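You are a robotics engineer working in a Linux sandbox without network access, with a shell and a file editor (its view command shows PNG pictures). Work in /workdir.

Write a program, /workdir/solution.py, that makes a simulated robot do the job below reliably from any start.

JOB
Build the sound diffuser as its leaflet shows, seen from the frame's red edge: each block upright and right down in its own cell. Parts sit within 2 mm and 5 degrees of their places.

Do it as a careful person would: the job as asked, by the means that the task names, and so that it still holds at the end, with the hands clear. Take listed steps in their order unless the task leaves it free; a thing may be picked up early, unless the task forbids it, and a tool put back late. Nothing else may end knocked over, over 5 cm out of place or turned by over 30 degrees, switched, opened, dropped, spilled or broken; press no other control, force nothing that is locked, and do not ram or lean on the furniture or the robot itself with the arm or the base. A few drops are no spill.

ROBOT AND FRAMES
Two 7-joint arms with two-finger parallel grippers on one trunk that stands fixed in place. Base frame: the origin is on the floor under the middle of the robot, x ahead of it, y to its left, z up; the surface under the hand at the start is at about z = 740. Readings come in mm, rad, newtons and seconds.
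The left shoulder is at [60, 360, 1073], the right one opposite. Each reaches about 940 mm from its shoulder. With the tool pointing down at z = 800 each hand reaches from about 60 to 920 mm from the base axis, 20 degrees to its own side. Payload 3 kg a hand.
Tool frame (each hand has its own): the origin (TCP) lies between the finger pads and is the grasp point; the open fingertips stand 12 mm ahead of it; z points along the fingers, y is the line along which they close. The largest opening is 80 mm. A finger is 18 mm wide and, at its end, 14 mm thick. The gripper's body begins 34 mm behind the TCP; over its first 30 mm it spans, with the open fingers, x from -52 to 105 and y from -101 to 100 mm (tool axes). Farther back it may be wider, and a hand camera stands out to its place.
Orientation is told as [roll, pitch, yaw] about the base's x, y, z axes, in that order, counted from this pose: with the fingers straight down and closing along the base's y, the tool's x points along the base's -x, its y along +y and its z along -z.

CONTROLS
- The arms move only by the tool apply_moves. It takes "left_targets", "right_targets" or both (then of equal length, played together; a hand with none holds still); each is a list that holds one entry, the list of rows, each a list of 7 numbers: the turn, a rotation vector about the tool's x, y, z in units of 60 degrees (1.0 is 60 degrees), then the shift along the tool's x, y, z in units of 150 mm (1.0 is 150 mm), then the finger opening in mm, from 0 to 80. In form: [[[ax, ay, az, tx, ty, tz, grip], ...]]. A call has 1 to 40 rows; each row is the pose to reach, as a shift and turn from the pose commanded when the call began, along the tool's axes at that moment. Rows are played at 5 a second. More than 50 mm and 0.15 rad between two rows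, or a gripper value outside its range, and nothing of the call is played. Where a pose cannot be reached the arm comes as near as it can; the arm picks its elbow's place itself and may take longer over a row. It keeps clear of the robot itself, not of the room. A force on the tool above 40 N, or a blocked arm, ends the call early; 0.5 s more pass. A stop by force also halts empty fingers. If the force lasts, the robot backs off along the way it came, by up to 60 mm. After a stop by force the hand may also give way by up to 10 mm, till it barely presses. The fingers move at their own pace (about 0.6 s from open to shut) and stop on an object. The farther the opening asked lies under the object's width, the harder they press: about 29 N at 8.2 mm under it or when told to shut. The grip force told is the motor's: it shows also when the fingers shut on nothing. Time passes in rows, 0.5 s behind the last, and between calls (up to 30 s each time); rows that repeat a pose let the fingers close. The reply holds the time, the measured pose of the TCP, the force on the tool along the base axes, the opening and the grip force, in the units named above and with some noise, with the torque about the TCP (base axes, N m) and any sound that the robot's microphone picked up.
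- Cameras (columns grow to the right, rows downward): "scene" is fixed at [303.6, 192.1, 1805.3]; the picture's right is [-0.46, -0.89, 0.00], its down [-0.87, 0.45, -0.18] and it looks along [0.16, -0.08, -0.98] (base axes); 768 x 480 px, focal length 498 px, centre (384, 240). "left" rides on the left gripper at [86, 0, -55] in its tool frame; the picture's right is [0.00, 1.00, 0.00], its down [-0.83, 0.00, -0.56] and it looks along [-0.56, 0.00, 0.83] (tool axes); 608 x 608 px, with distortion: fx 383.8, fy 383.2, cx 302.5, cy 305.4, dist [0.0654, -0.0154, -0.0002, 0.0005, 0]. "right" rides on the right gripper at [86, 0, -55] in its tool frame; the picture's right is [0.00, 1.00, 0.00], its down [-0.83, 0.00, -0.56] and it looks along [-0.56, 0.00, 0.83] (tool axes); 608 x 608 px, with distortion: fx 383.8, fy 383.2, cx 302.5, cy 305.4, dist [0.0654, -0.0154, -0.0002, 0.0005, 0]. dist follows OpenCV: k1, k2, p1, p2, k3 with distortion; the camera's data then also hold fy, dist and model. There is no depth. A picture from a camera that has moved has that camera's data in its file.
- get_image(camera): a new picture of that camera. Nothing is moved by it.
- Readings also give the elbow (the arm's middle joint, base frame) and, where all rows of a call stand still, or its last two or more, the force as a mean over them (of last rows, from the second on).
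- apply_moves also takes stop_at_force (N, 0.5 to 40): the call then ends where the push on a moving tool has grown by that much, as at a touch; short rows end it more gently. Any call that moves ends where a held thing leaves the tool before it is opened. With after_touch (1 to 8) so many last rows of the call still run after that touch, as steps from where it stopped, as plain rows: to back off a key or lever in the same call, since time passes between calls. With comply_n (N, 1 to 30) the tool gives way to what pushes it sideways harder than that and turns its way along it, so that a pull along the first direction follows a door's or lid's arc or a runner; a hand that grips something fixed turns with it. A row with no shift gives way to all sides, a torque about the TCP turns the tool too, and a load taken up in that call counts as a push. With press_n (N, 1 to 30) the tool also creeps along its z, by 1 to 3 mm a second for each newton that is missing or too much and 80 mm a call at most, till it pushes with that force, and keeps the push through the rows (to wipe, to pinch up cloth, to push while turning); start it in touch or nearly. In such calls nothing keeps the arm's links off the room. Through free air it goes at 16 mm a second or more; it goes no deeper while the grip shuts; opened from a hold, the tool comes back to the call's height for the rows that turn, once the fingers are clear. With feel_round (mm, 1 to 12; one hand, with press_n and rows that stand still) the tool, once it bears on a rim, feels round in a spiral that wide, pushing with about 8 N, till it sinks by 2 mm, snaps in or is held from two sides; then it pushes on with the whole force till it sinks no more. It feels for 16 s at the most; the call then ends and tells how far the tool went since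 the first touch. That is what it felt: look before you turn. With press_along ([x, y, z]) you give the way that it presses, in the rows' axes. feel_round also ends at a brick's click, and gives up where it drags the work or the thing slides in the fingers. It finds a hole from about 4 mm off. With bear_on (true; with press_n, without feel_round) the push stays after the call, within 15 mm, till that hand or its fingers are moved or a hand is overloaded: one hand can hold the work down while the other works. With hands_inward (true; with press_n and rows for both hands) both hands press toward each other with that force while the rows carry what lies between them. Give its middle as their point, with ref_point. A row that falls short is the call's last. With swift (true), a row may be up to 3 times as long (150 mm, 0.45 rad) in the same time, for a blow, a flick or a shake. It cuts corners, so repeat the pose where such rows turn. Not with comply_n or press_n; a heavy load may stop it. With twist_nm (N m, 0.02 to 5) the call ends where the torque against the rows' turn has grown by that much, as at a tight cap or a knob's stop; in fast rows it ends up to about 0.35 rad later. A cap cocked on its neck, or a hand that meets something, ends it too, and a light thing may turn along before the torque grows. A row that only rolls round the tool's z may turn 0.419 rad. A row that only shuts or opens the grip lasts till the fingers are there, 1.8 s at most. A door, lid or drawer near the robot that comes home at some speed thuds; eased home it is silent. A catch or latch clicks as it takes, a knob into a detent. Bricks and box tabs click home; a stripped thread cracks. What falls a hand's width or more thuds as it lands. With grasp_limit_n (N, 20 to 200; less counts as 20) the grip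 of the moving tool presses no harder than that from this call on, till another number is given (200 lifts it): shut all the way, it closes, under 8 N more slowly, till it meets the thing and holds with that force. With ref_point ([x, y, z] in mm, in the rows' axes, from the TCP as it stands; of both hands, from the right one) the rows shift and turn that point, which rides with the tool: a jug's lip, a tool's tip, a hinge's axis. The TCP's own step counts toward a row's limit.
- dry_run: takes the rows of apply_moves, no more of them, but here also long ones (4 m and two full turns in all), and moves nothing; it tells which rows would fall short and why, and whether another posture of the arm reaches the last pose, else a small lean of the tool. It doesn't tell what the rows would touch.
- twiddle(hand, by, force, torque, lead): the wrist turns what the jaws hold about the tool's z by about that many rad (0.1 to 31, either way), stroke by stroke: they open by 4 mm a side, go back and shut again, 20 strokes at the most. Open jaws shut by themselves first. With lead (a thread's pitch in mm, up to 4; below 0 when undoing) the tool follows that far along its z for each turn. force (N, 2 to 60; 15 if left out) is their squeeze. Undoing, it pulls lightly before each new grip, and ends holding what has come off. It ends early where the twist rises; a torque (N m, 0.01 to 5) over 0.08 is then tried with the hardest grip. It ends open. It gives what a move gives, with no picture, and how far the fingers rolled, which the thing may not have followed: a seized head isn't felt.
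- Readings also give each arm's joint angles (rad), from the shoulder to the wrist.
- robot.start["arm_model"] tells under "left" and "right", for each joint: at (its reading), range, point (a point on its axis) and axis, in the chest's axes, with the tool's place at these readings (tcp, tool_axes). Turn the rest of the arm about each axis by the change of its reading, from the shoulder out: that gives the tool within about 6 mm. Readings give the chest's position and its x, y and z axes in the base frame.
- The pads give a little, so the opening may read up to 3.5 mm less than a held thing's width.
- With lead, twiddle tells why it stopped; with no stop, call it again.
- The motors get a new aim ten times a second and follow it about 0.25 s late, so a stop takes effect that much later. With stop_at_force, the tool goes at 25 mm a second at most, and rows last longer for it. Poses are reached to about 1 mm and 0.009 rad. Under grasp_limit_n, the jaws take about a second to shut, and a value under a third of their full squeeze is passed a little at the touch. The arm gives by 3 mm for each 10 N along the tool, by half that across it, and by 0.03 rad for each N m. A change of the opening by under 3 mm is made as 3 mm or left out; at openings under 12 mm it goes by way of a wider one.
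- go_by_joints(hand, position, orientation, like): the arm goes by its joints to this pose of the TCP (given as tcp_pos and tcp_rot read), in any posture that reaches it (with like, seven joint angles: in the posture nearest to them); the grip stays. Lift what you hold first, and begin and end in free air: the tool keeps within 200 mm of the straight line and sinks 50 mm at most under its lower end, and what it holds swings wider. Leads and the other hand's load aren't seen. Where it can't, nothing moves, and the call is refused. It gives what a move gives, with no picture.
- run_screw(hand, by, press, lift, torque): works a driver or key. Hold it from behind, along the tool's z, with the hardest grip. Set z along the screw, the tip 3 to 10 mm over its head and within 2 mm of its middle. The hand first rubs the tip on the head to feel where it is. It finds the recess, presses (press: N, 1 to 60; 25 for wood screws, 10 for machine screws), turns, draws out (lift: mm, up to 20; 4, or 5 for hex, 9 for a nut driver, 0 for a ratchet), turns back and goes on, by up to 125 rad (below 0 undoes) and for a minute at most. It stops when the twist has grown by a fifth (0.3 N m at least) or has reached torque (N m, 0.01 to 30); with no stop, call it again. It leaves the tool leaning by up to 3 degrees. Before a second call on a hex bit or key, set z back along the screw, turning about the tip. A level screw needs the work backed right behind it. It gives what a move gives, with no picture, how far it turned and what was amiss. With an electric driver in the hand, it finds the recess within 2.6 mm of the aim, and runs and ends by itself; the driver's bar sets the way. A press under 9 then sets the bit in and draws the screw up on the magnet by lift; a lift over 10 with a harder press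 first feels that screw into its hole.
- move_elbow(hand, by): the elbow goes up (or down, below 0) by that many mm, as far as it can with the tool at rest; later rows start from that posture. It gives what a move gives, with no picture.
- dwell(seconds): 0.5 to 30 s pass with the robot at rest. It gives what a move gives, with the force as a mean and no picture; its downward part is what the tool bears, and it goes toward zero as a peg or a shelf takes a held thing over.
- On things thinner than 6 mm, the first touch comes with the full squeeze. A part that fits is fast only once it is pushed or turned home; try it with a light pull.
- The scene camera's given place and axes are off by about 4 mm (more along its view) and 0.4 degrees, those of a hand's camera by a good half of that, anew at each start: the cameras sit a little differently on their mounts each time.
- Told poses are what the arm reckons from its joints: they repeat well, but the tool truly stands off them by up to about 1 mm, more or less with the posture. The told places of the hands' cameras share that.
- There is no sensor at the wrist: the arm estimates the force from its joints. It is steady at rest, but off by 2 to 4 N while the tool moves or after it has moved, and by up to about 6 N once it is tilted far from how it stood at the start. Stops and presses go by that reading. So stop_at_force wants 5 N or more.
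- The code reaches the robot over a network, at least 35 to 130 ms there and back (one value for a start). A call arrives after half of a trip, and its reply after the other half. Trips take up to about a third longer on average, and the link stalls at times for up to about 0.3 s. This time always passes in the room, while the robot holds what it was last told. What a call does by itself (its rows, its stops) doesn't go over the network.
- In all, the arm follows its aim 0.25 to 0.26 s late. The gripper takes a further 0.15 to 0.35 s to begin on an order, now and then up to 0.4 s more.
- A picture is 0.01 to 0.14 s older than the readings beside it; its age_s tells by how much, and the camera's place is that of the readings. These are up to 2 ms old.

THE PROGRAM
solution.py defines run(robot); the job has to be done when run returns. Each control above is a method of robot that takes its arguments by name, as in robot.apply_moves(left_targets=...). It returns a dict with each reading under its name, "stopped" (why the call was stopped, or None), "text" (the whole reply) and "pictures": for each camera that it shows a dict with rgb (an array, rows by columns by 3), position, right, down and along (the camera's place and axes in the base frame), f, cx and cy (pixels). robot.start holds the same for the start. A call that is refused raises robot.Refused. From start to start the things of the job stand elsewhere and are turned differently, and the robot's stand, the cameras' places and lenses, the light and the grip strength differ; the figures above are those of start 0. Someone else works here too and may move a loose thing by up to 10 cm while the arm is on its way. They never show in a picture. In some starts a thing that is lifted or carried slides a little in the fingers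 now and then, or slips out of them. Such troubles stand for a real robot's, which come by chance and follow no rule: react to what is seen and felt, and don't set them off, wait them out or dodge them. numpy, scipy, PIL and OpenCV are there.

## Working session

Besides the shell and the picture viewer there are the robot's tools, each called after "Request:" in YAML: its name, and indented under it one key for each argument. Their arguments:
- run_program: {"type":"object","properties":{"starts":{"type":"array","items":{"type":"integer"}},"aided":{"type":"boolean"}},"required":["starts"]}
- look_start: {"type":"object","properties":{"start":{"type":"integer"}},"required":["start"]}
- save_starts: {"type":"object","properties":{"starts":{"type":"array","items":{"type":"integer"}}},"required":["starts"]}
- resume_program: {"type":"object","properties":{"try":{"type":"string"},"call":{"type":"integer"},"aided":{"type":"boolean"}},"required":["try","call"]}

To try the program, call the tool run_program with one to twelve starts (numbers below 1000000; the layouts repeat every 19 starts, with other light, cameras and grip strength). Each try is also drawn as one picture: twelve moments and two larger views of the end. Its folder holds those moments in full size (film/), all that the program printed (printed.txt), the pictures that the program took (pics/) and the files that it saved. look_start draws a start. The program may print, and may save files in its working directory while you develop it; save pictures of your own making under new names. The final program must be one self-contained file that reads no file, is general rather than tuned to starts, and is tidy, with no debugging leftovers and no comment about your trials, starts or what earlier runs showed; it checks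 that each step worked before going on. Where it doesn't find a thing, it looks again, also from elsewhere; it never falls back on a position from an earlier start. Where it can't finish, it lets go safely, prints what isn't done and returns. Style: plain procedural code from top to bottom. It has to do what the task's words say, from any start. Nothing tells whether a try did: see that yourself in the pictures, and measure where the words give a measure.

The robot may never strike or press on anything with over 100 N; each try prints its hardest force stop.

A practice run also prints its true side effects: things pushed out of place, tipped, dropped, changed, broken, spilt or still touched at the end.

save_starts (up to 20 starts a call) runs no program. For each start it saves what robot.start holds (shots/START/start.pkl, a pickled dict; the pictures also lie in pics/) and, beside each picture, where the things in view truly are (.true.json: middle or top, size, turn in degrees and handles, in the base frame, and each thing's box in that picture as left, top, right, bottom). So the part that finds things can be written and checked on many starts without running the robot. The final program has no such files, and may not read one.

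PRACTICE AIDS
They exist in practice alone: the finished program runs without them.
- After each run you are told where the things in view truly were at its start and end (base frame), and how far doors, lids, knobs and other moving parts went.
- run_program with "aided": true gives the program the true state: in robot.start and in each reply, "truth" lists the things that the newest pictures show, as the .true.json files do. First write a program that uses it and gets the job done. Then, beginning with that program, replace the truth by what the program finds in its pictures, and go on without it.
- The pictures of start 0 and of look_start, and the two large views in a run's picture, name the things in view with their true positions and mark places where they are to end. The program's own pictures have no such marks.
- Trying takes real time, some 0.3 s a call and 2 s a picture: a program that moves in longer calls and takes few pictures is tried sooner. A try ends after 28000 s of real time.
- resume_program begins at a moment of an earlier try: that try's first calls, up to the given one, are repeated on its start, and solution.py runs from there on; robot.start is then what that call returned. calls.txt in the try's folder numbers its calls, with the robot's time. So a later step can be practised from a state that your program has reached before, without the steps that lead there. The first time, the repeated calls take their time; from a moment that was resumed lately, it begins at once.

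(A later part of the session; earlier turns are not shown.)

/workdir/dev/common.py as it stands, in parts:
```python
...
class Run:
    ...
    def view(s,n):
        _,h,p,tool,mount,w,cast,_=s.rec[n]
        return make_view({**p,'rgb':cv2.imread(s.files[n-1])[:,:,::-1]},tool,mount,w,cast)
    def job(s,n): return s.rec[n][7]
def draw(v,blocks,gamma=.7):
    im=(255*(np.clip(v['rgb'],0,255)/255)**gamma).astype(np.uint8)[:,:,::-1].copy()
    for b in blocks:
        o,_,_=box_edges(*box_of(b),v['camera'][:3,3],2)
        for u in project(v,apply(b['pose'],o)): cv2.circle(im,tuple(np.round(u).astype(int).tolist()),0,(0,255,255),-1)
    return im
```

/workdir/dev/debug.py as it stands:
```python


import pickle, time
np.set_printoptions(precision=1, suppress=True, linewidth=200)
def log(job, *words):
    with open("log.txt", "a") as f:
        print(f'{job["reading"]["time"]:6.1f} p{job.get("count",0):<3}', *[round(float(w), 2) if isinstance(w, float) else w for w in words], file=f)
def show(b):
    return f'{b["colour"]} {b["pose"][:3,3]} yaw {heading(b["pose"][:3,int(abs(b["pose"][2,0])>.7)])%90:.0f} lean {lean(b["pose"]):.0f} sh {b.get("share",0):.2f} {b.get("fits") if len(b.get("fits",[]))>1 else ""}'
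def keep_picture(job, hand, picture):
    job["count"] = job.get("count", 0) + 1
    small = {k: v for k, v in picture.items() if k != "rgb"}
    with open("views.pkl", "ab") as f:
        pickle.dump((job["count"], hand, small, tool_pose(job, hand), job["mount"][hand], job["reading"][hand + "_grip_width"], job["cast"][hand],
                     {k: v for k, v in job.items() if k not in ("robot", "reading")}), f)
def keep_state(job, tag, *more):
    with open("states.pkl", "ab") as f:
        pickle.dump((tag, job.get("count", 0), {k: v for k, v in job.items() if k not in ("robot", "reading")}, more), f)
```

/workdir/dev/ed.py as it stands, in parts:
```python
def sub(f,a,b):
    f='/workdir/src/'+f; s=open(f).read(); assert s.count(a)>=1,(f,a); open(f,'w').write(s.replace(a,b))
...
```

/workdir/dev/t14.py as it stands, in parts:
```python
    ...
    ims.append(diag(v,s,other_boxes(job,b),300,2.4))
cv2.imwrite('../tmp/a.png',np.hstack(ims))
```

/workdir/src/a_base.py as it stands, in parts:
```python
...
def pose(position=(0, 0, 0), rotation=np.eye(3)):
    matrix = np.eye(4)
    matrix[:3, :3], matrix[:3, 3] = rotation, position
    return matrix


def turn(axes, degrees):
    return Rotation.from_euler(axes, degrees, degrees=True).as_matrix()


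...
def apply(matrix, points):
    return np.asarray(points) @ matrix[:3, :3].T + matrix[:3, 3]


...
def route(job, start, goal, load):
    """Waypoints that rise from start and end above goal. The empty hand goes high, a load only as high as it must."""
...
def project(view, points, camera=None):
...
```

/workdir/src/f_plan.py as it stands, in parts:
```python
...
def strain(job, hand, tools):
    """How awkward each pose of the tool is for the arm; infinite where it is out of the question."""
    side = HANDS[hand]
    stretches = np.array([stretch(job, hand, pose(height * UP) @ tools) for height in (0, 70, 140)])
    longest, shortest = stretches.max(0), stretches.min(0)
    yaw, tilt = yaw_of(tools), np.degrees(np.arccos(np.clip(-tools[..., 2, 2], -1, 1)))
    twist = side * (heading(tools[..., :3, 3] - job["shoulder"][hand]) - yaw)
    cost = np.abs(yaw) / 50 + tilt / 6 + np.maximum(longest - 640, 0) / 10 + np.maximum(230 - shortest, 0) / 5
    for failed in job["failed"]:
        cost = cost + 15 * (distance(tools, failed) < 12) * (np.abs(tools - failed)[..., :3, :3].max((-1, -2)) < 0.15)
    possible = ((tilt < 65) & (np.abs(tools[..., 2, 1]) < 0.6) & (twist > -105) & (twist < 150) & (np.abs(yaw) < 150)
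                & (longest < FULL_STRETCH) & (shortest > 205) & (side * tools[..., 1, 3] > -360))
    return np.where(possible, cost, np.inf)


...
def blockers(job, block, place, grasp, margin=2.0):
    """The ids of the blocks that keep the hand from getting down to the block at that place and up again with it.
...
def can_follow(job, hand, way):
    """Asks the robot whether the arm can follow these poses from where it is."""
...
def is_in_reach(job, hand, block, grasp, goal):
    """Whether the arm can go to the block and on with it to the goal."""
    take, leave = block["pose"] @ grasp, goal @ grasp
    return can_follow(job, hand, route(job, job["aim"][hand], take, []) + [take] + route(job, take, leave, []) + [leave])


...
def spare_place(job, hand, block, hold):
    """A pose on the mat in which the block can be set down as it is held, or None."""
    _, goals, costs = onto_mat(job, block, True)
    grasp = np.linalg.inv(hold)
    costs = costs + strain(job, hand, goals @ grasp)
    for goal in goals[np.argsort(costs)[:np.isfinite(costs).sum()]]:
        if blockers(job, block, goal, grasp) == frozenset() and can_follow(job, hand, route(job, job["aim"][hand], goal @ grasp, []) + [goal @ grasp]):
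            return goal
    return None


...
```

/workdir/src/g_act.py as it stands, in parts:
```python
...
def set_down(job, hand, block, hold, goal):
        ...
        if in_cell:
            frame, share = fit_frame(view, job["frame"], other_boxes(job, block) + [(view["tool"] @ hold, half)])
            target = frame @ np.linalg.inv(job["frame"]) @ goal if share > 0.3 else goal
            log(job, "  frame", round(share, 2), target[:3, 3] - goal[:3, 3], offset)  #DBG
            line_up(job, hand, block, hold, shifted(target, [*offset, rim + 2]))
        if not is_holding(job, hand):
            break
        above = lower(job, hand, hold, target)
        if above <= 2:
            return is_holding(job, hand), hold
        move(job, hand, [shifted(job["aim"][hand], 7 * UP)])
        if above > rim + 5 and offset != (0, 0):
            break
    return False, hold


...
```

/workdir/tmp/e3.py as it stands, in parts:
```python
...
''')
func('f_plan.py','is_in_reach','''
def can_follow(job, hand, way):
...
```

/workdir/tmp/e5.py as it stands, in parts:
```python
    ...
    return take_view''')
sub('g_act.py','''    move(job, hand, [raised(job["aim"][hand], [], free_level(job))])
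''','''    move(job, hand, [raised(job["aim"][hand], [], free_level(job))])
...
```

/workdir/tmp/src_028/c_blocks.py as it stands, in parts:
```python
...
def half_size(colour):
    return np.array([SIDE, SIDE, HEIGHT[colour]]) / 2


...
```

View /workdir/tmp/a.png

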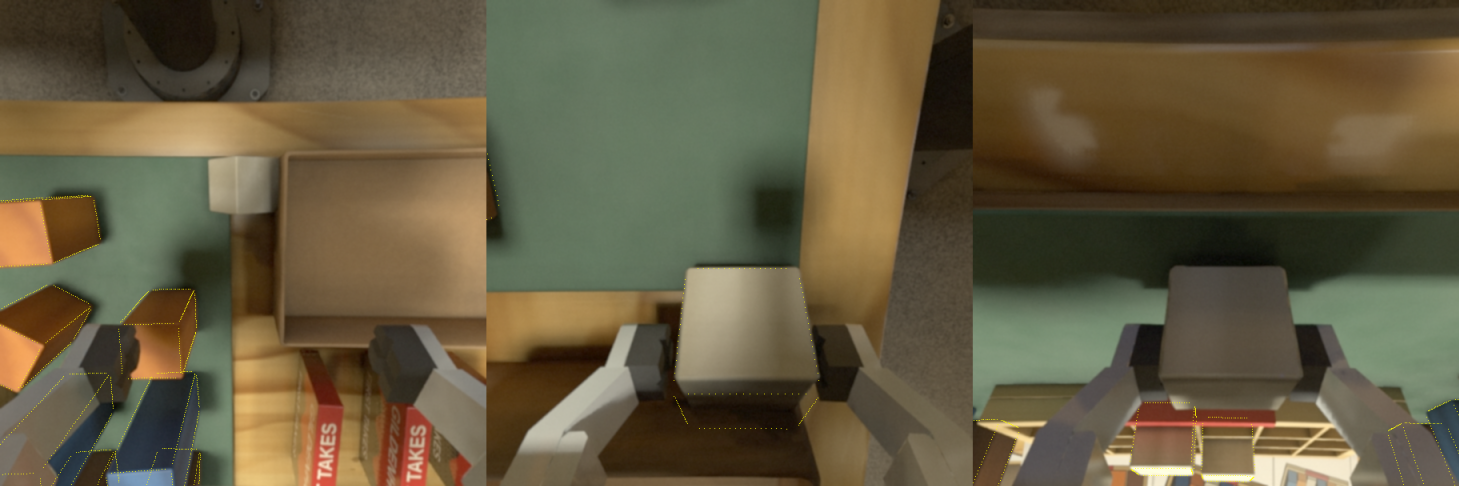

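```bash
cd /workdir/dev && python3 - <<'E'
from ed import *
sub('f_plan.py','''    return can_follow(job, hand, route(job, job["aim"][hand], take, []) + [take] + route(job, take, leave, []) + [leave])
''','''    carry = route({**job, "held": block}, take, leave, [(np.linalg.inv(grasp), half_size(block["colour"]))])
    return can_follow(job, hand, route(job, job["aim"][hand], take, []) + [take] + carry + [leave])
''')
sub('f_plan.py','''    cost = np.abs(yaw) / 50 + tilt / 6 + np.maximum(longest - 640, 0) / 10 + np.maximum(230 - shortest, 0) / 5
''','''    cost = (np.abs(yaw) / 50 + tilt / 6 + np.maximum(tilt - 45, 0) / 3
            + np.maximum(longest - 640, 0) / 10 + np.maximum(230 - shortest, 0) / 5)
''')
sub('f_plan.py''','''    grasp = np.linalg.inv(hold)
    costs = costs''','''    grasp, load = np.linalg.inv(hold), [(hold, half_size(block["colour"]))]
    costs = costs''')
sub('f_plan.py','''        if blockers(job, block, goal, grasp) == frozenset() and can_follow(job, hand, route(job, job["aim"][hand], goal @ grasp, []) + [goal @ grasp]):
''','''        if (blockers(job, block, goal, grasp) == frozenset()
                and can_follow(job, hand, route(job, job["aim"][hand], goal @ grasp, load) + [goal @ grasp])):
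''')
sub('g_act.py','''        if above <= 2:
''','''        if above <= (2 if in_cell else 6):
''')
E
cd ..; dev/build.sh; cp -r src tmp/src_032
```

```text
1554 solution.py
```

Request:
run_program:
  starts: [28,29,30,31,32,33,34,35,36,37,38]

```text
start 28: the program ran to its end; ended at 513 s after 224 calls; force stops 0; side effects: diffuser block on the floor; picture: runs/032_start28/film.png
truly, at the start (base frame, mm): white diffuser block middle [489.0, -72.0, 768.0], turned -80.0 degrees; white diffuser block middle [461.0, -262.0, 768.0], turned -58.0 degrees; white diffuser block middle [421.0, 161.0, 763.0], turned 180.0 degrees; white diffuser block middle [486.0, -328.0, 768.0], turned -90.0 degrees; orange diffuser block middle [486.0, 68.0, 782.0], turned -87.0 degrees; orange diffuser block middle [440.0, -415.0, 782.0], turned -26.0 degrees; orange diffuser block middle [561.0, 142.0, 782.0], turned -90.0 degrees; orange diffuser block middle [561.0, -328.0, 782.0], turned -87.0 degrees; orange diffuser block middle [561.0, 68.0, 782.0], turned -94.0 degrees; blue diffuser block middle [561.0, -402.0, 796.0], turned -90.0 degrees; blue diffuser block middle [636.0, 142.0, 796.0], turned -87.0 degrees; blue diffuser block middle [636.0, -328.0, 796.0], turned -94.0 degrees; blue diffuser block middle [636.0, 68.0, 796.0], turned -90.0 degrees; blue diffuser block middle [636.0, -402.0, 796.0], turned -87.0 degrees; brown diffuser block middle [711.0, 142.0, 810.0], turned -94.0 degrees; brown diffuser block middle [711.0, -328.0, 810.0], turned -90.0 degrees
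truly, at the end (base frame, mm): white diffuser block middle [666.0, -109.0, 777.0], turned -90.0 degrees; white diffuser block middle [624.0, -151.0, 777.0], turned 0.0 degrees; white diffuser block middle [390.0, 102.0, 19.0], turned 11.0 degrees; white diffuser block middle [709.0, -235.0, 777.0], turned -179.0 degrees; orange diffuser block middle [486.0, 68.0, 782.0], turned -87.0 degrees; orange diffuser block middle [440.0, -415.0, 782.0], turned -26.0 degrees; orange diffuser block middle [561.0, 142.0, 782.0], turned -90.0 degrees; orange diffuser block middle [561.0, -328.0, 782.0], turned -87.0 degrees; orange diffuser block middle [561.0, 68.0, 782.0], turned -94.0 degrees; blue diffuser block middle [561.0, -402.0, 796.0], turned -90.0 degrees; blue diffuser block middle [636.0, 142.0, 796.0], turned -87.0 degrees; blue diffuser block middle [636.0, -328.0, 796.0], turned -94.0 degrees; blue diffuser block middle [636.0, 68.0, 796.0], turned -90.0 degrees; blue diffuser block middle [636.0, -402.0, 796.0], turned -87.0 degrees; brown diffuser block middle [711.0, 142.0, 810.0], turned -94.0 degrees; brown diffuser block middle [711.0, -328.0, 810.0], turned -90.0 degrees
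Not finished: no white block was found that a hand can take and set in. Cells still to fill, as (row from the red edge, column from the right): [(0, 0), (0, 1), (0, 3), (0, 4), (0, 5), (1, 0), (1, 1), (1, 2), (1, 4), (1, 5), (2, 1), (2, 2), (2, 3), (2, 4), (2, 5)]

start 29: the program ran to its end; ended at 742 s after 453 calls; force stops 0; side effects: none; picture: runs/032_start29/film.png
truly, at the start (base frame, mm): white diffuser block middle [315.0, 67.0, 768.0], turned -51.0 degrees; white diffuser block middle [336.0, -145.0, 768.0], turned -87.0 degrees; white diffuser block middle [311.0, 282.0, 768.0], turned -57.0 degrees; white diffuser block middle [336.0, -228.0, 768.0], turned -90.0 degrees; orange diffuser block middle [336.0, 168.0, 782.0], turned -87.0 degrees; orange diffuser block middle [336.0, -302.0, 782.0], turned -94.0 degrees; orange diffuser block middle [411.0, 242.0, 782.0], turned -90.0 degrees; orange diffuser block middle [411.0, -228.0, 782.0], turned -87.0 degrees; orange diffuser block middle [411.0, 168.0, 782.0], turned -94.0 degrees; blue diffuser block middle [411.0, -302.0, 796.0], turned -90.0 degrees; blue diffuser block middle [486.0, 242.0, 796.0], turned -87.0 degrees; blue diffuser block middle [486.0, -228.0, 796.0], turned -94.0 degrees; blue diffuser block middle [486.0, 168.0, 796.0], turned -90.0 degrees; blue diffuser block middle [486.0, -302.0, 796.0], turned -87.0 degrees; brown diffuser block middle [561.0, 242.0, 810.0], turned -94.0 degrees; brown diffuser block middle [561.0, -228.0, 810.0], turned -90.0 degrees
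truly, at the end (base frame, mm): white diffuser block middle [517.0, -9.0, 777.0], turned -90.0 degrees; white diffuser block middle [474.0, -51.0, 777.0], turned 0.0 degrees; white diffuser block middle [559.0, 33.0, 777.0], turned 0.0 degrees; white diffuser block middle [559.0, -136.0, 777.0], turned 180.0 degrees; orange diffuser block middle [474.0, 33.0, 791.0], turned -89.0 degrees; orange diffuser block middle [516.0, -136.0, 791.0], turned 180.0 degrees; orange diffuser block middle [516.0, 75.0, 791.0], turned 0.0 degrees; orange diffuser block middle [474.0, -94.0, 791.0], turned -90.0 degrees; orange diffuser block middle [558.0, -52.0, 791.0], turned -90.0 degrees; blue diffuser block middle [559.0, -94.0, 805.0], turned -90.0 degrees; blue diffuser block middle [558.0, 75.0, 805.0], turned -90.0 degrees; blue diffuser block middle [517.0, -51.0, 805.0], turned -90.0 degrees; blue diffuser block middle [474.0, -10.0, 805.0], turned -90.0 degrees; blue diffuser block middle [474.0, -136.0, 805.0], turned -90.0 degrees; brown diffuser block middle [474.0, 75.0, 819.0], turned -90.0 degrees; brown diffuser block middle [559.0, -9.0, 819.0], turned -90.0 degrees
The diffuser is built.

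start 30: the program ran to its end; ended at 813 s after 497 calls; force stops 0; side effects: none; picture: runs/032_start30/film.png
truly, at the start (base frame, mm): white diffuser block middle [456.0, -9.0, 768.0], turned -135.0 degrees; white diffuser block middle [509.0, -190.0, 768.0], turned 2.0 degrees; white diffuser block middle [486.0, 142.0, 768.0], turned -93.0 degrees; white diffuser block middle [486.0, -328.0, 768.0], turned -90.0 degrees; orange diffuser block middle [486.0, 68.0, 782.0], turned -87.0 degrees; orange diffuser block middle [457.0, -405.0, 782.0], turned -1.0 degrees; orange diffuser block middle [561.0, 142.0, 782.0], turned -90.0 degrees; orange diffuser block middle [561.0, -328.0, 782.0], turned -87.0 degrees; orange diffuser block middle [561.0, 68.0, 782.0], turned -94.0 degrees; blue diffuser block middle [561.0, -402.0, 796.0], turned -90.0 degrees; blue diffuser block middle [636.0, 142.0, 796.0], turned -87.0 degrees; blue diffuser block middle [636.0, -328.0, 796.0], turned -94.0 degrees; blue diffuser block middle [636.0, 68.0, 796.0], turned -90.0 degrees; blue diffuser block middle [636.0, -402.0, 796.0], turned -87.0 degrees; brown diffuser block middle [711.0, 142.0, 810.0], turned -94.0 degrees; brown diffuser block middle [711.0, -328.0, 810.0], turned -90.0 degrees
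truly, at the end (base frame, mm): white diffuser block middle [666.0, -108.0, 777.0], turned 180.0 degrees; white diffuser block middle [624.0, -151.0, 777.0], turned 0.0 degrees; white diffuser block middle [709.0, -66.0, 777.0], turned -90.0 degrees; white diffuser block middle [709.0, -235.0, 777.0], turned -180.0 degrees; orange diffuser block middle [709.0, -151.0, 791.0], turned -90.0 degrees; orange diffuser block middle [666.0, -236.0, 791.0], turned -90.0 degrees; orange diffuser block middle [667.0, -24.0, 791.0], turned 0.0 degrees; orange diffuser block middle [625.0, -193.0, 791.0], turned -90.0 degrees; orange diffuser block middle [624.0, -67.0, 791.0], turned -90.0 degrees; blue diffuser block middle [709.0, -193.0, 805.0], turned -90.0 degrees; blue diffuser block middle [709.0, -25.0, 805.0], turned -90.0 degrees; blue diffuser block middle [667.0, -151.0, 805.0], turned -90.0 degrees; blue diffuser block middle [625.0, -108.0, 805.0], turned -90.0 degrees; blue diffuser block middle [624.0, -235.0, 805.0], turned -90.0 degrees; brown diffuser block middle [625.0, -24.0, 819.0], turned -90.0 degrees; brown diffuser block middle [666.0, -67.0, 819.0], turned 0.0 degrees
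The diffuser is built.

start 31: the program ran to its end; ended at 716 s after 451 calls; force stops 0; side effects: none; picture: runs/032_start31/film.png
truly, at the start (base frame, mm): white diffuser block middle [478.0, 54.0, 768.0], turned 11.0 degrees; white diffuser block middle [467.0, -160.0, 768.0], turned -43.0 degrees; white diffuser block middle [459.0, 196.0, 768.0], turned 108.0 degrees; white diffuser block middle [486.0, -278.0, 768.0], turned -90.0 degrees; orange diffuser block middle [486.0, 118.0, 782.0], turned -87.0 degrees; orange diffuser block middle [486.0, -352.0, 782.0], turned -94.0 degrees; orange diffuser block middle [561.0, 192.0, 782.0], turned -90.0 degrees; orange diffuser block middle [561.0, -278.0, 782.0], turned -87.0 degrees; orange diffuser block middle [561.0, 118.0, 782.0], turned -94.0 degrees; blue diffuser block middle [561.0, -352.0, 796.0], turned -90.0 degrees; blue diffuser block middle [636.0, 192.0, 796.0], turned -87.0 degrees; blue diffuser block middle [636.0, -278.0, 796.0], turned -94.0 degrees; blue diffuser block middle [636.0, 118.0, 796.0], turned -90.0 degrees; blue diffuser block middle [636.0, -352.0, 796.0], turned -87.0 degrees; brown diffuser block middle [711.0, 192.0, 810.0], turned -94.0 degrees; brown diffuser block middle [711.0, -278.0, 810.0], turned -90.0 degrees
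truly, at the end (base frame, mm): white diffuser block middle [666.0, -59.0, 777.0], turned -90.0 degrees; white diffuser block middle [624.0, -101.0, 777.0], turned 0.0 degrees; white diffuser block middle [709.0, -17.0, 777.0], turned 90.0 degrees; white diffuser block middle [709.0, -185.0, 777.0], turned 0.0 degrees; orange diffuser block middle [708.0, -101.0, 791.0], turned -180.0 degrees; orange diffuser block middle [666.0, -186.0, 791.0], turned -90.0 degrees; orange diffuser block middle [666.0, 26.0, 791.0], turned 0.0 degrees; orange diffuser block middle [624.0, -143.0, 791.0], turned -90.0 degrees; orange diffuser block middle [625.0, -16.0, 791.0], turned -90.0 degrees; blue diffuser block middle [709.0, -143.0, 805.0], turned -90.0 degrees; blue diffuser block middle [708.0, 25.0, 805.0], turned -90.0 degrees; blue diffuser block middle [666.0, -101.0, 805.0], turned -89.0 degrees; blue diffuser block middle [625.0, -59.0, 805.0], turned -90.0 degrees; blue diffuser block middle [625.0, -185.0, 805.0], turned -90.0 degrees; brown diffuser block middle [625.0, 25.0, 819.0], turned -90.0 degrees; brown diffuser block middle [708.0, -59.0, 819.0], turned -90.0 degrees
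The diffuser is built.

start 32: the program ran to its end; ended at 744 s after 482 calls; force stops 0; side effects: none; picture: runs/032_start32/film.png
truly, at the start (base frame, mm): white diffuser block middle [447.0, -23.0, 768.0], turned -75.0 degrees; white diffuser block middle [450.0, -187.0, 768.0], turned 114.0 degrees; white diffuser block middle [436.0, 142.0, 768.0], turned -93.0 degrees; white diffuser block middle [436.0, -328.0, 768.0], turned -90.0 degrees; orange diffuser block middle [436.0, 68.0, 782.0], turned -87.0 degrees; orange diffuser block middle [436.0, -402.0, 782.0], turned -94.0 degrees; orange diffuser block middle [511.0, 142.0, 782.0], turned -90.0 degrees; orange diffuser block middle [507.0, -295.0, 782.0], turned -97.0 degrees; orange diffuser block middle [511.0, 68.0, 782.0], turned -94.0 degrees; blue diffuser block middle [511.0, -402.0, 796.0], turned -90.0 degrees; blue diffuser block middle [586.0, 142.0, 796.0], turned -87.0 degrees; blue diffuser block middle [586.0, -328.0, 796.0], turned -94.0 degrees; blue diffuser block middle [586.0, 68.0, 796.0], turned -90.0 degrees; blue diffuser block middle [586.0, -402.0, 796.0], turned -87.0 degrees; brown diffuser block middle [661.0, 142.0, 810.0], turned -94.0 degrees; brown diffuser block middle [661.0, -303.0, 810.0], turned 163.0 degrees
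truly, at the end (base frame, mm): white diffuser block middle [617.0, -109.0, 777.0], turned -180.0 degrees; white diffuser block middle [574.0, -151.0, 777.0], turned -180.0 degrees; white diffuser block middle [658.0, -67.0, 777.0], turned -90.0 degrees; white diffuser block middle [658.0, -235.0, 777.0], turned 0.0 degrees; orange diffuser block middle [616.0, -236.0, 791.0], turned -90.0 degrees; orange diffuser block middle [617.0, -24.0, 791.0], turned 0.0 degrees; orange diffuser block middle [573.0, -194.0, 791.0], turned -90.0 degrees; orange diffuser block middle [574.0, -66.0, 791.0], turned -90.0 degrees; blue diffuser block middle [658.0, -194.0, 805.0], turned -90.0 degrees; blue diffuser block middle [658.0, -25.0, 805.0], turned -90.0 degrees; blue diffuser block middle [617.0, -151.0, 805.0], turned -90.0 degrees; blue diffuser block middle [574.0, -109.0, 805.0], turned -90.0 degrees; blue diffuser block middle [574.0, -236.0, 805.0], turned -91.0 degrees; brown diffuser block middle [574.0, -24.0, 819.0], turned -90.0 degrees; brown diffuser block middle [659.0, -109.0, 819.0], turned 180.0 degrees; brown diffuser block middle [617.0, -67.0, 819.0], turned -90.0 degrees
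The diffuser is built.

start 33: the program ran to its end; ended at 634 s after 395 calls; force stops 0; side effects: none; picture: runs/032_start33/film.png
truly, at the start (base frame, mm): white diffuser block middle [369.0, 3.0, 768.0], turned -41.0 degrees; white diffuser block middle [372.0, -144.0, 768.0], turned -130.0 degrees; white diffuser block middle [365.0, 194.0, 768.0], turned 172.0 degrees; white diffuser block middle [386.0, -278.0, 768.0], turned -90.0 degrees; orange diffuser block middle [386.0, 118.0, 782.0], turned -87.0 degrees; orange diffuser block middle [368.0, -363.0, 782.0], turned -106.0 degrees; orange diffuser block middle [461.0, 192.0, 782.0], turned -90.0 degrees; orange diffuser block middle [461.0, -278.0, 782.0], turned -87.0 degrees; orange diffuser block middle [461.0, 118.0, 782.0], turned -94.0 degrees; blue diffuser block middle [461.0, -352.0, 796.0], turned -90.0 degrees; blue diffuser block middle [536.0, 192.0, 796.0], turned -87.0 degrees; blue diffuser block middle [536.0, -278.0, 796.0], turned -94.0 degrees; blue diffuser block middle [536.0, 118.0, 796.0], turned -90.0 degrees; blue diffuser block middle [536.0, -352.0, 796.0], turned -87.0 degrees; brown diffuser block middle [607.0, 224.0, 810.0], turned -42.0 degrees; brown diffuser block middle [611.0, -278.0, 810.0], turned -90.0 degrees
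truly, at the end (base frame, mm): white diffuser block middle [567.0, -59.0, 777.0], turned -90.0 degrees; white diffuser block middle [524.0, -101.0, 777.0], turned -90.0 degrees; white diffuser block middle [609.0, -17.0, 777.0], turned -180.0 degrees; white diffuser block middle [608.0, -186.0, 777.0], turned 180.0 degrees; orange diffuser block middle [608.0, -101.0, 791.0], turned -90.0 degrees; orange diffuser block middle [525.0, -143.0, 791.0], turned -90.0 degrees; orange diffuser block middle [566.0, 26.0, 791.0], turned 0.0 degrees; orange diffuser block middle [567.0, -185.0, 791.0], turned -90.0 degrees; orange diffuser block middle [524.0, -17.0, 791.0], turned -89.0 degrees; blue diffuser block middle [524.0, -185.0, 805.0], turned -90.0 degrees; blue diffuser block middle [608.0, 25.0, 805.0], turned -90.0 degrees; blue diffuser block middle [566.0, -101.0, 805.0], turned -90.0 degrees; blue diffuser block middle [525.0, -58.0, 805.0], turned -90.0 degrees; blue diffuser block middle [609.0, -143.0, 805.0], turned -90.0 degrees; brown diffuser block middle [525.0, 26.0, 819.0], turned 0.0 degrees; brown diffuser block middle [609.0, -59.0, 819.0], turned -90.0 degrees
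The diffuser is built.

start 34: the program ran to its end; ended at 680 s after 438 calls; force stops 0; side effects: none; picture: runs/032_start34/film.png
truly, at the start (base frame, mm): white diffuser block middle [436.0, 35.0, 768.0], turned -90.0 degrees; white diffuser block middle [408.0, -197.0, 768.0], turned 16.0 degrees; white diffuser block middle [413.0, 210.0, 768.0], turned 163.0 degrees; white diffuser block middle [436.0, -278.0, 768.0], turned -90.0 degrees; orange diffuser block middle [423.0, 104.0, 782.0], turned 115.0 degrees; orange diffuser block middle [436.0, -352.0, 782.0], turned -94.0 degrees; orange diffuser block middle [511.0, 192.0, 782.0], turned -90.0 degrees; orange diffuser block middle [511.0, -278.0, 782.0], turned -87.0 degrees; orange diffuser block middle [515.0, 96.0, 782.0], turned -130.0 degrees; blue diffuser block middle [511.0, -352.0, 796.0], turned -90.0 degrees; blue diffuser block middle [581.0, 215.0, 796.0], turned 107.0 degrees; blue diffuser block middle [586.0, -278.0, 796.0], turned -94.0 degrees; blue diffuser block middle [586.0, 118.0, 796.0], turned -90.0 degrees; blue diffuser block middle [586.0, -352.0, 796.0], turned -87.0 degrees; brown diffuser block middle [661.0, 192.0, 810.0], turned -94.0 degrees; brown diffuser block middle [661.0, -278.0, 810.0], turned -90.0 degrees
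truly, at the end (base frame, mm): white diffuser block middle [616.0, -59.0, 777.0], turned -180.0 degrees; white diffuser block middle [658.0, -17.0, 777.0], turned 180.0 degrees; white diffuser block middle [659.0, -185.0, 777.0], turned 1.0 degrees; orange diffuser block middle [574.0, -16.0, 791.0], turned 0.0 degrees; orange diffuser block middle [616.0, -185.0, 791.0], turned -90.0 degrees; orange diffuser block middle [616.0, 26.0, 791.0], turned 0.0 degrees; blue diffuser block middle [574.0, -186.0, 805.0], turned -90.0 degrees; blue diffuser block middle [658.0, 25.0, 805.0], turned 90.0 degrees; blue diffuser block middle [574.0, -58.0, 805.0], turned -90.0 degrees; brown diffuser block middle [574.0, 25.0, 819.0], turned -90.0 degrees; brown diffuser block middle [659.0, -59.0, 819.0], turned -90.0 degrees; brown diffuser block middle [617.0, -17.0, 819.0], turned -90.0 degrees; folded teal t-shirt middle [565.0, -579.0, 769.0], turned -89.0 degrees; folded teal t-shirt middle [582.0, -574.0, 749.0], turned -91.0 degrees; tape tray middle [454.0, 375.0, 765.0], turned -90.0 degrees; cassette middle [606.0, 425.0, 775.0], turned -177.0 degrees
The diffuser is built.

start 35: the program ran to its end; ended at 636 s after 409 calls; force stops 0; side effects: none; picture: runs/032_start35/film.png
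truly, at the start (base frame, mm): white diffuser block middle [319.0, 10.0, 768.0], turned 89.0 degrees; white diffuser block middle [344.0, -168.0, 768.0], turned -128.0 degrees; white diffuser block middle [336.0, 192.0, 768.0], turned -93.0 degrees; white diffuser block middle [336.0, -278.0, 768.0], turned -90.0 degrees; orange diffuser block middle [336.0, 118.0, 782.0], turned -87.0 degrees; orange diffuser block middle [336.0, -352.0, 782.0], turned -93.0 degrees; orange diffuser block middle [411.0, 192.0, 782.0], turned -90.0 degrees; orange diffuser block middle [411.0, -278.0, 782.0], turned -87.0 degrees; orange diffuser block middle [411.0, 118.0, 782.0], turned -94.0 degrees; blue diffuser block middle [411.0, -352.0, 796.0], turned -90.0 degrees; blue diffuser block middle [477.0, 220.0, 796.0], turned -59.0 degrees; blue diffuser block middle [486.0, -278.0, 796.0], turned -94.0 degrees; blue diffuser block middle [486.0, 118.0, 796.0], turned -90.0 degrees; blue diffuser block middle [486.0, -352.0, 796.0], turned -87.0 degrees; brown diffuser block middle [561.0, 192.0, 810.0], turned -94.0 degrees; brown diffuser block middle [561.0, -278.0, 810.0], turned -90.0 degrees
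truly, at the end (base frame, mm): white diffuser block middle [517.0, -59.0, 777.0], turned 0.0 degrees; white diffuser block middle [474.0, -101.0, 777.0], turned -90.0 degrees; white diffuser block middle [558.0, -16.0, 777.0], turned -90.0 degrees; white diffuser block middle [558.0, -186.0, 777.0], turned -180.0 degrees; orange diffuser block middle [516.0, -186.0, 791.0], turned -180.0 degrees; orange diffuser block middle [516.0, 26.0, 791.0], turned 0.0 degrees; orange diffuser block middle [474.0, -143.0, 791.0], turned -90.0 degrees; orange diffuser block middle [474.0, -17.0, 791.0], turned -90.0 degrees; blue diffuser block middle [559.0, -143.0, 805.0], turned -90.0 degrees; blue diffuser block middle [558.0, 26.0, 805.0], turned -90.0 degrees; blue diffuser block middle [517.0, -101.0, 805.0], turned -90.0 degrees; blue diffuser block middle [474.0, -58.0, 805.0], turned -90.0 degrees; blue diffuser block middle [475.0, -186.0, 805.0], turned -90.0 degrees; brown diffuser block middle [474.0, 25.0, 819.0], turned -91.0 degrees; brown diffuser block middle [559.0, -58.0, 819.0], turned -90.0 degrees; brown diffuser block middle [517.0, -17.0, 819.0], turned -90.0 degrees
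The diffuser is built.

start 36: the program ran to its end; ended at 662 s after 424 calls; force stops 0; side effects: none; picture: runs/032_start36/film.png
truly, at the start (base frame, mm): white diffuser block middle [486.0, 35.0, 768.0], turned -90.0 degrees; white diffuser block middle [486.0, 192.0, 768.0], turned -93.0 degrees; orange diffuser block middle [486.0, 118.0, 782.0], turned -87.0 degrees; orange diffuser block middle [477.0, -361.0, 782.0], turned 72.0 degrees; orange diffuser block middle [561.0, 216.0, 782.0], turned -134.0 degrees; orange diffuser block middle [568.0, -264.0, 782.0], turned 50.0 degrees; orange diffuser block middle [561.0, 118.0, 782.0], turned -94.0 degrees; blue diffuser block middle [561.0, -352.0, 796.0], turned -90.0 degrees; blue diffuser block middle [636.0, 192.0, 796.0], turned -87.0 degrees; blue diffuser block middle [636.0, -278.0, 796.0], turned -94.0 degrees; blue diffuser block middle [636.0, 118.0, 796.0], turned -90.0 degrees; blue diffuser block middle [636.0, -352.0, 796.0], turned -87.0 degrees; brown diffuser block middle [711.0, 192.0, 810.0], turned -94.0 degrees; brown diffuser block middle [711.0, -278.0, 810.0], turned -90.0 degrees; brown diffuser block middle [710.0, 96.0, 810.0], turned 114.0 degrees; brown diffuser block middle [711.0, -352.0, 810.0], turned -94.0 degrees
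truly, at the end (base frame, mm): white diffuser block middle [667.0, -59.0, 777.0], turned 180.0 degrees; white diffuser block middle [624.0, -101.0, 777.0], turned -90.0 degrees; white diffuser block middle [708.0, -16.0, 777.0], turned 0.0 degrees; white diffuser block middle [709.0, -185.0, 777.0], turned 0.0 degrees; orange diffuser block middle [708.0, -101.0, 791.0], turned 180.0 degrees; orange diffuser block middle [666.0, -186.0, 791.0], turned 90.0 degrees; orange diffuser block middle [667.0, 25.0, 791.0], turned 0.0 degrees; orange diffuser block middle [624.0, -143.0, 791.0], turned 90.0 degrees; orange diffuser block middle [624.0, -17.0, 791.0], turned -89.0 degrees; blue diffuser block middle [708.0, -143.0, 805.0], turned -90.0 degrees; blue diffuser block middle [708.0, 26.0, 805.0], turned -180.0 degrees; blue diffuser block middle [666.0, -101.0, 805.0], turned -90.0 degrees; blue diffuser block middle [625.0, -59.0, 805.0], turned -90.0 degrees; blue diffuser block middle [624.0, -186.0, 805.0], turned -90.0 degrees; brown diffuser block middle [624.0, 26.0, 819.0], turned -90.0 degrees; brown diffuser block middle [708.0, -59.0, 819.0], turned -90.0 degrees
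The diffuser is built.

start 37: the program ran to its end; ended at 800 s after 481 calls; force stops 0; side effects: none; picture: runs/032_start37/film.png
truly, at the start (base frame, mm): white diffuser block middle [349.0, 57.0, 768.0], turned -118.0 degrees; white diffuser block middle [333.0, -133.0, 768.0], turned 75.0 degrees; white diffuser block middle [336.0, 242.0, 768.0], turned -93.0 degrees; white diffuser block middle [336.0, -228.0, 768.0], turned -90.0 degrees; orange diffuser block middle [336.0, 168.0, 782.0], turned -87.0 degrees; orange diffuser block middle [336.0, -302.0, 782.0], turned -94.0 degrees; orange diffuser block middle [411.0, 242.0, 782.0], turned -90.0 degrees; orange diffuser block middle [411.0, -228.0, 782.0], turned -87.0 degrees; orange diffuser block middle [411.0, 168.0, 782.0], turned -94.0 degrees; blue diffuser block middle [411.0, -302.0, 796.0], turned -90.0 degrees; blue diffuser block middle [486.0, 242.0, 796.0], turned -87.0 degrees; blue diffuser block middle [486.0, -228.0, 796.0], turned -94.0 degrees; blue diffuser block middle [486.0, 168.0, 796.0], turned -90.0 degrees; blue diffuser block middle [486.0, -302.0, 796.0], turned -87.0 degrees; brown diffuser block middle [561.0, 242.0, 810.0], turned -94.0 degrees; brown diffuser block middle [561.0, -228.0, 810.0], turned -90.0 degrees
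truly, at the end (base frame, mm): white diffuser block middle [516.0, -9.0, 777.0], turned 180.0 degrees; white diffuser block middle [474.0, -51.0, 777.0], turned 90.0 degrees; white diffuser block middle [558.0, 33.0, 777.0], turned -90.0 degrees; white diffuser block middle [559.0, -136.0, 777.0], turned 180.0 degrees; orange diffuser block middle [559.0, -51.0, 791.0], turned -90.0 degrees; orange diffuser block middle [516.0, -136.0, 791.0], turned 180.0 degrees; orange diffuser block middle [516.0, 75.0, 791.0], turned 0.0 degrees; orange diffuser block middle [475.0, -94.0, 791.0], turned -90.0 degrees; orange diffuser block middle [475.0, 33.0, 791.0], turned -90.0 degrees; blue diffuser block middle [474.0, -135.0, 805.0], turned -90.0 degrees; blue diffuser block middle [558.0, 75.0, 805.0], turned -91.0 degrees; blue diffuser block middle [516.0, -51.0, 805.0], turned -90.0 degrees; blue diffuser block middle [474.0, -10.0, 805.0], turned -90.0 degrees; blue diffuser block middle [558.0, -94.0, 805.0], turned 0.0 degrees; brown diffuser block middle [474.0, 76.0, 819.0], turned -90.0 degrees; brown diffuser block middle [559.0, -9.0, 819.0], turned -90.0 degrees
The diffuser is built.

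start 38: the program ran to its end; ended at 672 s after 280 calls; force stops 0; side effects: none; picture: runs/032_start38/film.png
truly, at the start (base frame, mm): white diffuser block middle [392.0, 38.0, 768.0], turned 67.0 degrees; white diffuser block middle [366.0, -120.0, 768.0], turned -175.0 degrees; white diffuser block middle [301.0, 287.0, 759.0], turned 81.0 degrees; white diffuser block middle [386.0, -228.0, 768.0], turned -90.0 degrees; orange diffuser block middle [386.0, 168.0, 782.0], turned -87.0 degrees; orange diffuser block middle [386.0, -302.0, 782.0], turned -94.0 degrees; orange diffuser block middle [461.0, 242.0, 782.0], turned -90.0 degrees; orange diffuser block middle [462.0, -205.0, 782.0], turned 127.0 degrees; orange diffuser block middle [461.0, 168.0, 782.0], turned -94.0 degrees; blue diffuser block middle [461.0, -302.0, 796.0], turned -90.0 degrees; blue diffuser block middle [536.0, 242.0, 796.0], turned -87.0 degrees; blue diffuser block middle [536.0, -228.0, 796.0], turned -94.0 degrees; blue diffuser block middle [536.0, 168.0, 796.0], turned -90.0 degrees; blue diffuser block middle [536.0, -302.0, 796.0], turned -87.0 degrees; brown diffuser block middle [611.0, 242.0, 810.0], turned -94.0 degrees; brown diffuser block middle [611.0, -228.0, 810.0], turned -90.0 degrees
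truly, at the end (base frame, mm): white diffuser block middle [566.0, -9.0, 777.0], turned 0.0 degrees; white diffuser block middle [524.0, -51.0, 777.0], turned 90.0 degrees; white diffuser block middle [301.0, 287.0, 759.0], turned 81.0 degrees; white diffuser block middle [608.0, -135.0, 777.0], turned 180.0 degrees; orange diffuser block middle [386.0, 168.0, 782.0], turned -87.0 degrees; orange diffuser block middle [386.0, -302.0, 782.0], turned -94.0 degrees; orange diffuser block middle [461.0, 242.0, 782.0], turned -90.0 degrees; orange diffuser block middle [462.0, -205.0, 782.0], turned 127.0 degrees; orange diffuser block middle [461.0, 168.0, 782.0], turned -94.0 degrees; blue diffuser block middle [461.0, -302.0, 796.0], turned -90.0 degrees; blue diffuser block middle [536.0, 242.0, 796.0], turned -87.0 degrees; blue diffuser block middle [536.0, -228.0, 796.0], turned -94.0 degrees; blue diffuser block middle [536.0, 168.0, 796.0], turned -90.0 degrees; blue diffuser block middle [536.0, -302.0, 796.0], turned -87.0 degrees; brown diffuser block middle [611.0, 242.0, 810.0], turned -94.0 degrees; brown diffuser block middle [611.0, -228.0, 810.0], turned -90.0 degrees
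Not finished: no white block was found that a hand can take and set in. Cells still to fill, as (row from the red edge, column from the right): [(0, 0), (0, 1), (0, 3), (0, 4), (0, 5), (1, 0), (1, 1), (1, 2), (1, 4), (1, 5), (2, 1), (2, 2), (2, 3), (2, 4), (2, 5)]
```

```bash
cd /workdir && for s in 28 38; do echo == $s; grep -v "force on the tool\|line up\|  hold\|  frame \|elbow\|calibrated\|leaflet\| down \|still" runs/032_start$s/log.txt | sed 's/  */ /g' | grep -v "found \(orange\|blue\|brown\).*False" | cut -c1-175 | awk '{k=$3 $4; if(k==l && $3=="dry"){n++; next} l=k; print}' | head -42; done
```

```text
== 28
 61.1 p17 mat (np.float64(-230.0), np.float64(-318.0), np.float64(318.0))
 70.5 p18 above white [ 460.5 -261.7 768.5] yaw 32 lean 0 sh 0.93 [0.1 0.4 0. ]
 70.5 p18 found white [ 460.5 -261.7 768.5] yaw 32 lean 0 sh 0.87 False
 78.6 p19 above white [ 485.3 -327.8 768.5] yaw 0 lean 0 sh 1.00 [0.2 0.3 0. ]
 78.6 p19 found white [ 485.3 -327.8 768.5] yaw 0 lean 0 sh 0.83 False
 81.2 p20 above white [488.6 -72. 768.5] yaw 10 lean 0 sh 1.00 [0.3 0.2 0. ]
 81.2 p20 found white [488.6 -72. 768.5] yaw 10 lean 0 sh 0.79 False
 88.3 p21 above white [421.4 161.2 761.9] yaw 89 lean 23 sh 1.00 [ 0.1 0. -2.1]
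 88.3 p21 found white [421.4 161.2 761.9] yaw 89 lean 23 sh 0.91 True
 88.3 p21 survey 6 {'white': 0, 'orange': 0, 'blue': 0, 'brown': 0}
 88.3 p21 TRANSFER right white [421.4 161.2 761.9] yaw 89 lean 23 sh 0.91 grasp [0. 0. 7.] yaw 0 tilt 0 to (array([ 470.5, -142.7, 768.5]), 0) 0
 93.0 p22 look white [421.9 160.9 763.3] yaw 90 lean 23 sh 0.94 [ 0.5 -0.3 1.4]
 99.4 p23 look white [421.2 161.1 764.3] yaw 90 lean 23 sh 0.96 [-0.8 0.2 1. ]
 101.0 p23 grip 37.6 39.2 [ 0.2 -0.1 -1.3]
 102.8 p23 move ended right stopped in row 7 (right hand): the held thing left the tool; the commanded [-47. 278.8 6.6] 22.79
 144.0 p33 above white [ 894.6 -493.4 758.5] yaw 87 lean 0 sh -0.60 [ 0. 0. -0.]
 144.0 p33 survey 9 {'white': 1, 'orange': 0, 'blue': 0, 'brown': 0}
 152.3 p33 settling left [-1.8 -1.3 2.4]
 176.3 p41 survey 17 {'white': 1, 'orange': 0, 'blue': 0, 'brown': 0}
 225.3 p45 settling left [-1.4 -1. 3.2]
 233.8 p48 settling left [-1.1 -0.9 2.8]
 268.0 p50 above white [ 902.6 -560.6 770.9] yaw 69 lean 52 sh -0.60 [0. 0. 0.]
 269.3 p51 above white [ 899.2 -558.8 769.2] yaw 37 lean 64 sh -0.60 [0. 0. 0.]
 269.3 p51 survey 25 {'white': 1, 'orange': 0, 'blue': 0, 'brown': 0}
 274.2 p51 TRANSFER right white [488.5 -72. 768.5] yaw 10 lean 0 sh 0.84 grasp [ 0. 0. 11.] yaw 10 tilt 0 to (1, 3) 0
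 278.3 p52 look white [488.1 -72. 768.5] yaw 10 lean 0 sh 0.96 [-0.3 0. 0. ]
 284.1 p53 look white [488.6 -71.7 768.5] yaw 10 lean 0 sh 0.90 [0.5 0.3 0. ]
 285.9 p53 grip 37.4 38.8 [-0.5 0.2 0.8]
 300.9 p56 look white [ 665.4 -109.5 777.5] yaw 90 lean 0 sh 0.97 [-0.1 -0.5 0. ]
 300.9 p56 TRANSFER right white [ 460.5 -262.1 768.5] yaw 32 lean 0 sh 0.89 grasp [ 0. 0. 11.] yaw -58 tilt 0 to (0, 2) 0
 303.6 p57 look white [ 460.5 -261.6 768.5] yaw 32 lean 0 sh 1.00 [-0. 0.5 0. ]
 309.5 p58 look white [ 460.6 -261.9 768.5] yaw 32 lean 0 sh 0.86 [ 0.1 -0.3 0. ]
 311.3 p58 grip 37.6 39.0 [-0.8 0.8 -0.5]
 326.7 p61 look white [ 623.3 -151. 777.5] yaw 90 lean 0 sh 1.00 [ 0.1 0.2 -0. ]
 326.7 p61 TRANSFER right white [ 485.2 -328.2 768.5] yaw 90 lean 0 sh 0.86 grasp [ 0. 0. 16.] yaw 0 tilt 0 to (2, 0) -90
 329.1 p62 look white [ 485.3 -328.1 768.5] yaw 89 lean 0 sh 0.96 [0. 0.1 0. ]
 334.8 p63 look white [ 485.1 -327.9 768.5] yaw 90 lean 0 sh 0.84 [-0.1 0.2 0. ]
 336.6 p63 grip 37.4 38.7 [0.3 0.1 0. ]
 351.8 p66 look white [ 708.3 -235.8 777.5] yaw 0 lean 0 sh 0.97 [ 0.8 0. -0. ]
 388.6 p73 above white [ 855.2 -448.8 764.1] yaw 89 lean 13 sh -0.60 [0. 0. 0.]
 392.2 p74 above white [865.6 119.2 767. ] yaw 86 lean 87 sh 0.33 [-0.1 1.7 0.3]
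 392.2 p74 survey 6 {'white': 1, 'orange': 0, 'blue': 0, 'brown': 0}
== 38
 61.3 p17 mat (np.float64(-230.0), np.float64(-318.0), np.float64(318.0))
 73.5 p18 above white [ 384.4 -227.8 768.1] yaw 0 lean 0 sh 1.00 [-0.2 -0. 0. ]
 73.5 p18 found white [ 384.4 -227.8 768.1] yaw 0 lean 0 sh 0.85 False
 76.1 p19 above white [391.8 38.4 768.1] yaw 67 lean 0 sh 1.00 [ 1. 1. -0.]
 76.1 p19 found white [391.8 38.4 768.1] yaw 67 lean 0 sh 0.82 False
 77.9 p20 above white [ 365.1 -119.7 768.1] yaw 5 lean 0 sh 1.00 [0.2 0.1 0. ]
 77.9 p20 found white [ 365.1 -119.7 768.1] yaw 5 lean 0 sh 0.75 False
 88.4 p21 above white [ 756.8 -349.9 759.1] yaw 2 lean 90 sh 0.61 [-1.3 -0.8 1. ]
 88.4 p21 found white [ 756.8 -349.9 759.1] yaw 2 lean 90 sh 0.64 False
 88.4 p21 survey 6 {'white': 0, 'orange': 0, 'blue': 0, 'brown': 0}
 88.4 p21 TRANSFER right white [ 756.8 -349.9 759.1] yaw 2 lean 90 sh 0.64 grasp [0. 0. 0.] yaw 2 tilt 90 to (array([430.4, -43.6, 769.1]), 90) 0
 93.4 p22 look white [ 756.1 -350.2 759.1] yaw 90 lean 90 sh 0.35 [-0.7 -0.3 0. ]
 130.4 p29 above white [ 805.7 -399.8 771.1] yaw 47 lean 34 sh -0.60 [0. 0. 0.]
 130.4 p29 survey 6 {'white': 1, 'orange': 0, 'blue': 0, 'brown': 0}
 189.8 p38 above white [ 756.4 -351.3 759.8] yaw 90 lean 85 sh 0.61 [-1. -1.7 0.6]
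 191.2 p39 above white [ 755.1 -348.7 762.4] yaw 86 lean 88 sh 0.32 [ 1.6 0.5 -1. ]
 191.2 p39 survey 14 {'white': 1, 'orange': 0, 'blue': 0, 'brown': 0}
 217.9 p47 survey 22 {'white': 1, 'orange': 0, 'blue': 0, 'brown': 0}
 217.9 p47 TRANSFER left white [ 364.6 -119.9 768.1] yaw 4 lean 0 sh 0.80 grasp [ 0. 0. 11.] yaw 4 tilt 0 to (0, 2) 0
 251.0 p48 look white [ 365.3 -121.7 768.1] yaw 4 lean 0 sh 0.94 [ 0.7 -1.8 0. ]
 280.4 p55 above white [ 393.6 -171.3 768.1] yaw 8 lean 0 sh 1.00 [0. 0.3 0. ]
 280.4 p55 found white [ 393.6 -171.3 768.1] yaw 8 lean 0 sh 0.85 False
 296.6 p56 above white [ 804.2 -400. 773. ] yaw 60 lean 54 sh 0.44 [ 1.1 -1.3 -1.4]
 296.6 p56 survey 6 {'white': 1, 'orange': 0, 'blue': 0, 'brown': 0}
 325.2 p64 survey 14 {'white': 1, 'orange': 0, 'blue': 0, 'brown': 0}
 380.3 p72 survey 22 {'white': 1, 'orange': 0, 'blue': 0, 'brown': 0}
 380.3 p72 TRANSFER right white [390.8 37.4 768.1] yaw 67 lean 0 sh 0.84 grasp [ 0. 0. 11.] yaw 67 tilt 0 to (1, 3) 0
 413.0 p73 look white [392.1 38. 768.1] yaw 67 lean 0 sh 1.00 [1.3 0.5 0. ]
 418.9 p74 look white [391.8 37.6 768.1] yaw 67 lean 0 sh 0.98 [-0.3 -0.4 -0. ]
 420.8 p74 grip 37.4 27.9 [-0.3 0.1 -0.4]
 437.0 p77 look white [565.7 -9.8 777.1] yaw 89 lean 0 sh 1.00 [ 0.2 -0.3 0. ]
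 437.0 p77 TRANSFER right white [ 393.6 -171.3 768.1] yaw 8 lean 0 sh 0.88 grasp [ 0. 0. 11.] yaw 98 tilt 15 to (0, 2) 0
 441.1 p78 look white [ 394.2 -171.7 768.1] yaw 8 lean 0 sh 0.92 [ 0.5 -0.4 0. ]
 447.2 p79 look white [ 394.4 -172.2 768.1] yaw 8 lean 0 sh 0.98 [ 0.2 -0.5 0. ]
 448.6 p79 grip 37.4 28.3 [-0.5 0.2 0.2]
 464.1 p82 look white [523.3 -51.7 777.1] yaw 0 lean 0 sh 0.89 [ 0.1 0.1 -0. ]
 468.6 p82 TRANSFER left white [ 384.3 -227.7 768.1] yaw 90 lean 0 sh 0.87 grasp [ 0. 0. 16.] yaw 0 tilt 0 to (2, 0) -90
 474.2 p83 look white [ 386. -229.5 768.1] yaw 0 lean 0 sh 0.94 [ 1.7 -1.9 0. ]
 480.1 p83 settling left [1.8 0.6 2.3]
 481.5 p84 look white [ 386.7 -229.4 768.2] yaw 0 lean 0 sh 0.84 [0.7 0.2 0. ]
 483.4 p84 grip 37.4 27.9 [ 0.5 -0.1 1. ]
 488.3 p84 settling left [1.1 0.2 2.9]
```

```bash
cd /workdir/dev && cat > t33.py <<'E'
from common import *
R=Run('032_start38'); job=R.job(17)
b={'colour':'white','pose':pose([301,287,759],turn('z',81))}
print(apply(np.linalg.inv(job['frame']),b['pose'][:3,3]))
ims=[]
for n in list(range(12,18))+list(range(30,38)):
    v=R.view(n); p=project(v,b['pose'][:3,3]); 
    if (p>0).all() and (p<608).all():
        im=draw(v,[b],.8); im=np.pad(im,((90,90),(90,90),(0,0))); x,y=p.astype(int); c=cv2.resize(im[y:y+180,x:x+180],None,fx=1.6,fy=1.6); cv2.putText(c,str(n),(3,20),0,.7,(0,255,255),2); ims.append(c)
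while len(ims)%5: ims.append(ims[0]*0)
cv2.imwrite('../tmp/a.png',np.vstack([np.hstack(ims[i:i+5]) for i in range(0,len(ims),5)]))
E
OMP_NUM_THREADS=1 python3 t33.py; grep -n "10[0-3]\.[0-9] s" ../runs/032_start28/calls.txt; for s in 0 19; do ls -d ../runs/*start$s | tail -2; done
```

```text
[-264.7   317.51  -13.14]
54:54 101.0 s apply_moves
55:55 102.8 s apply_moves
../runs/020_start0
../runs/021_start0
../runs/017_start19
```

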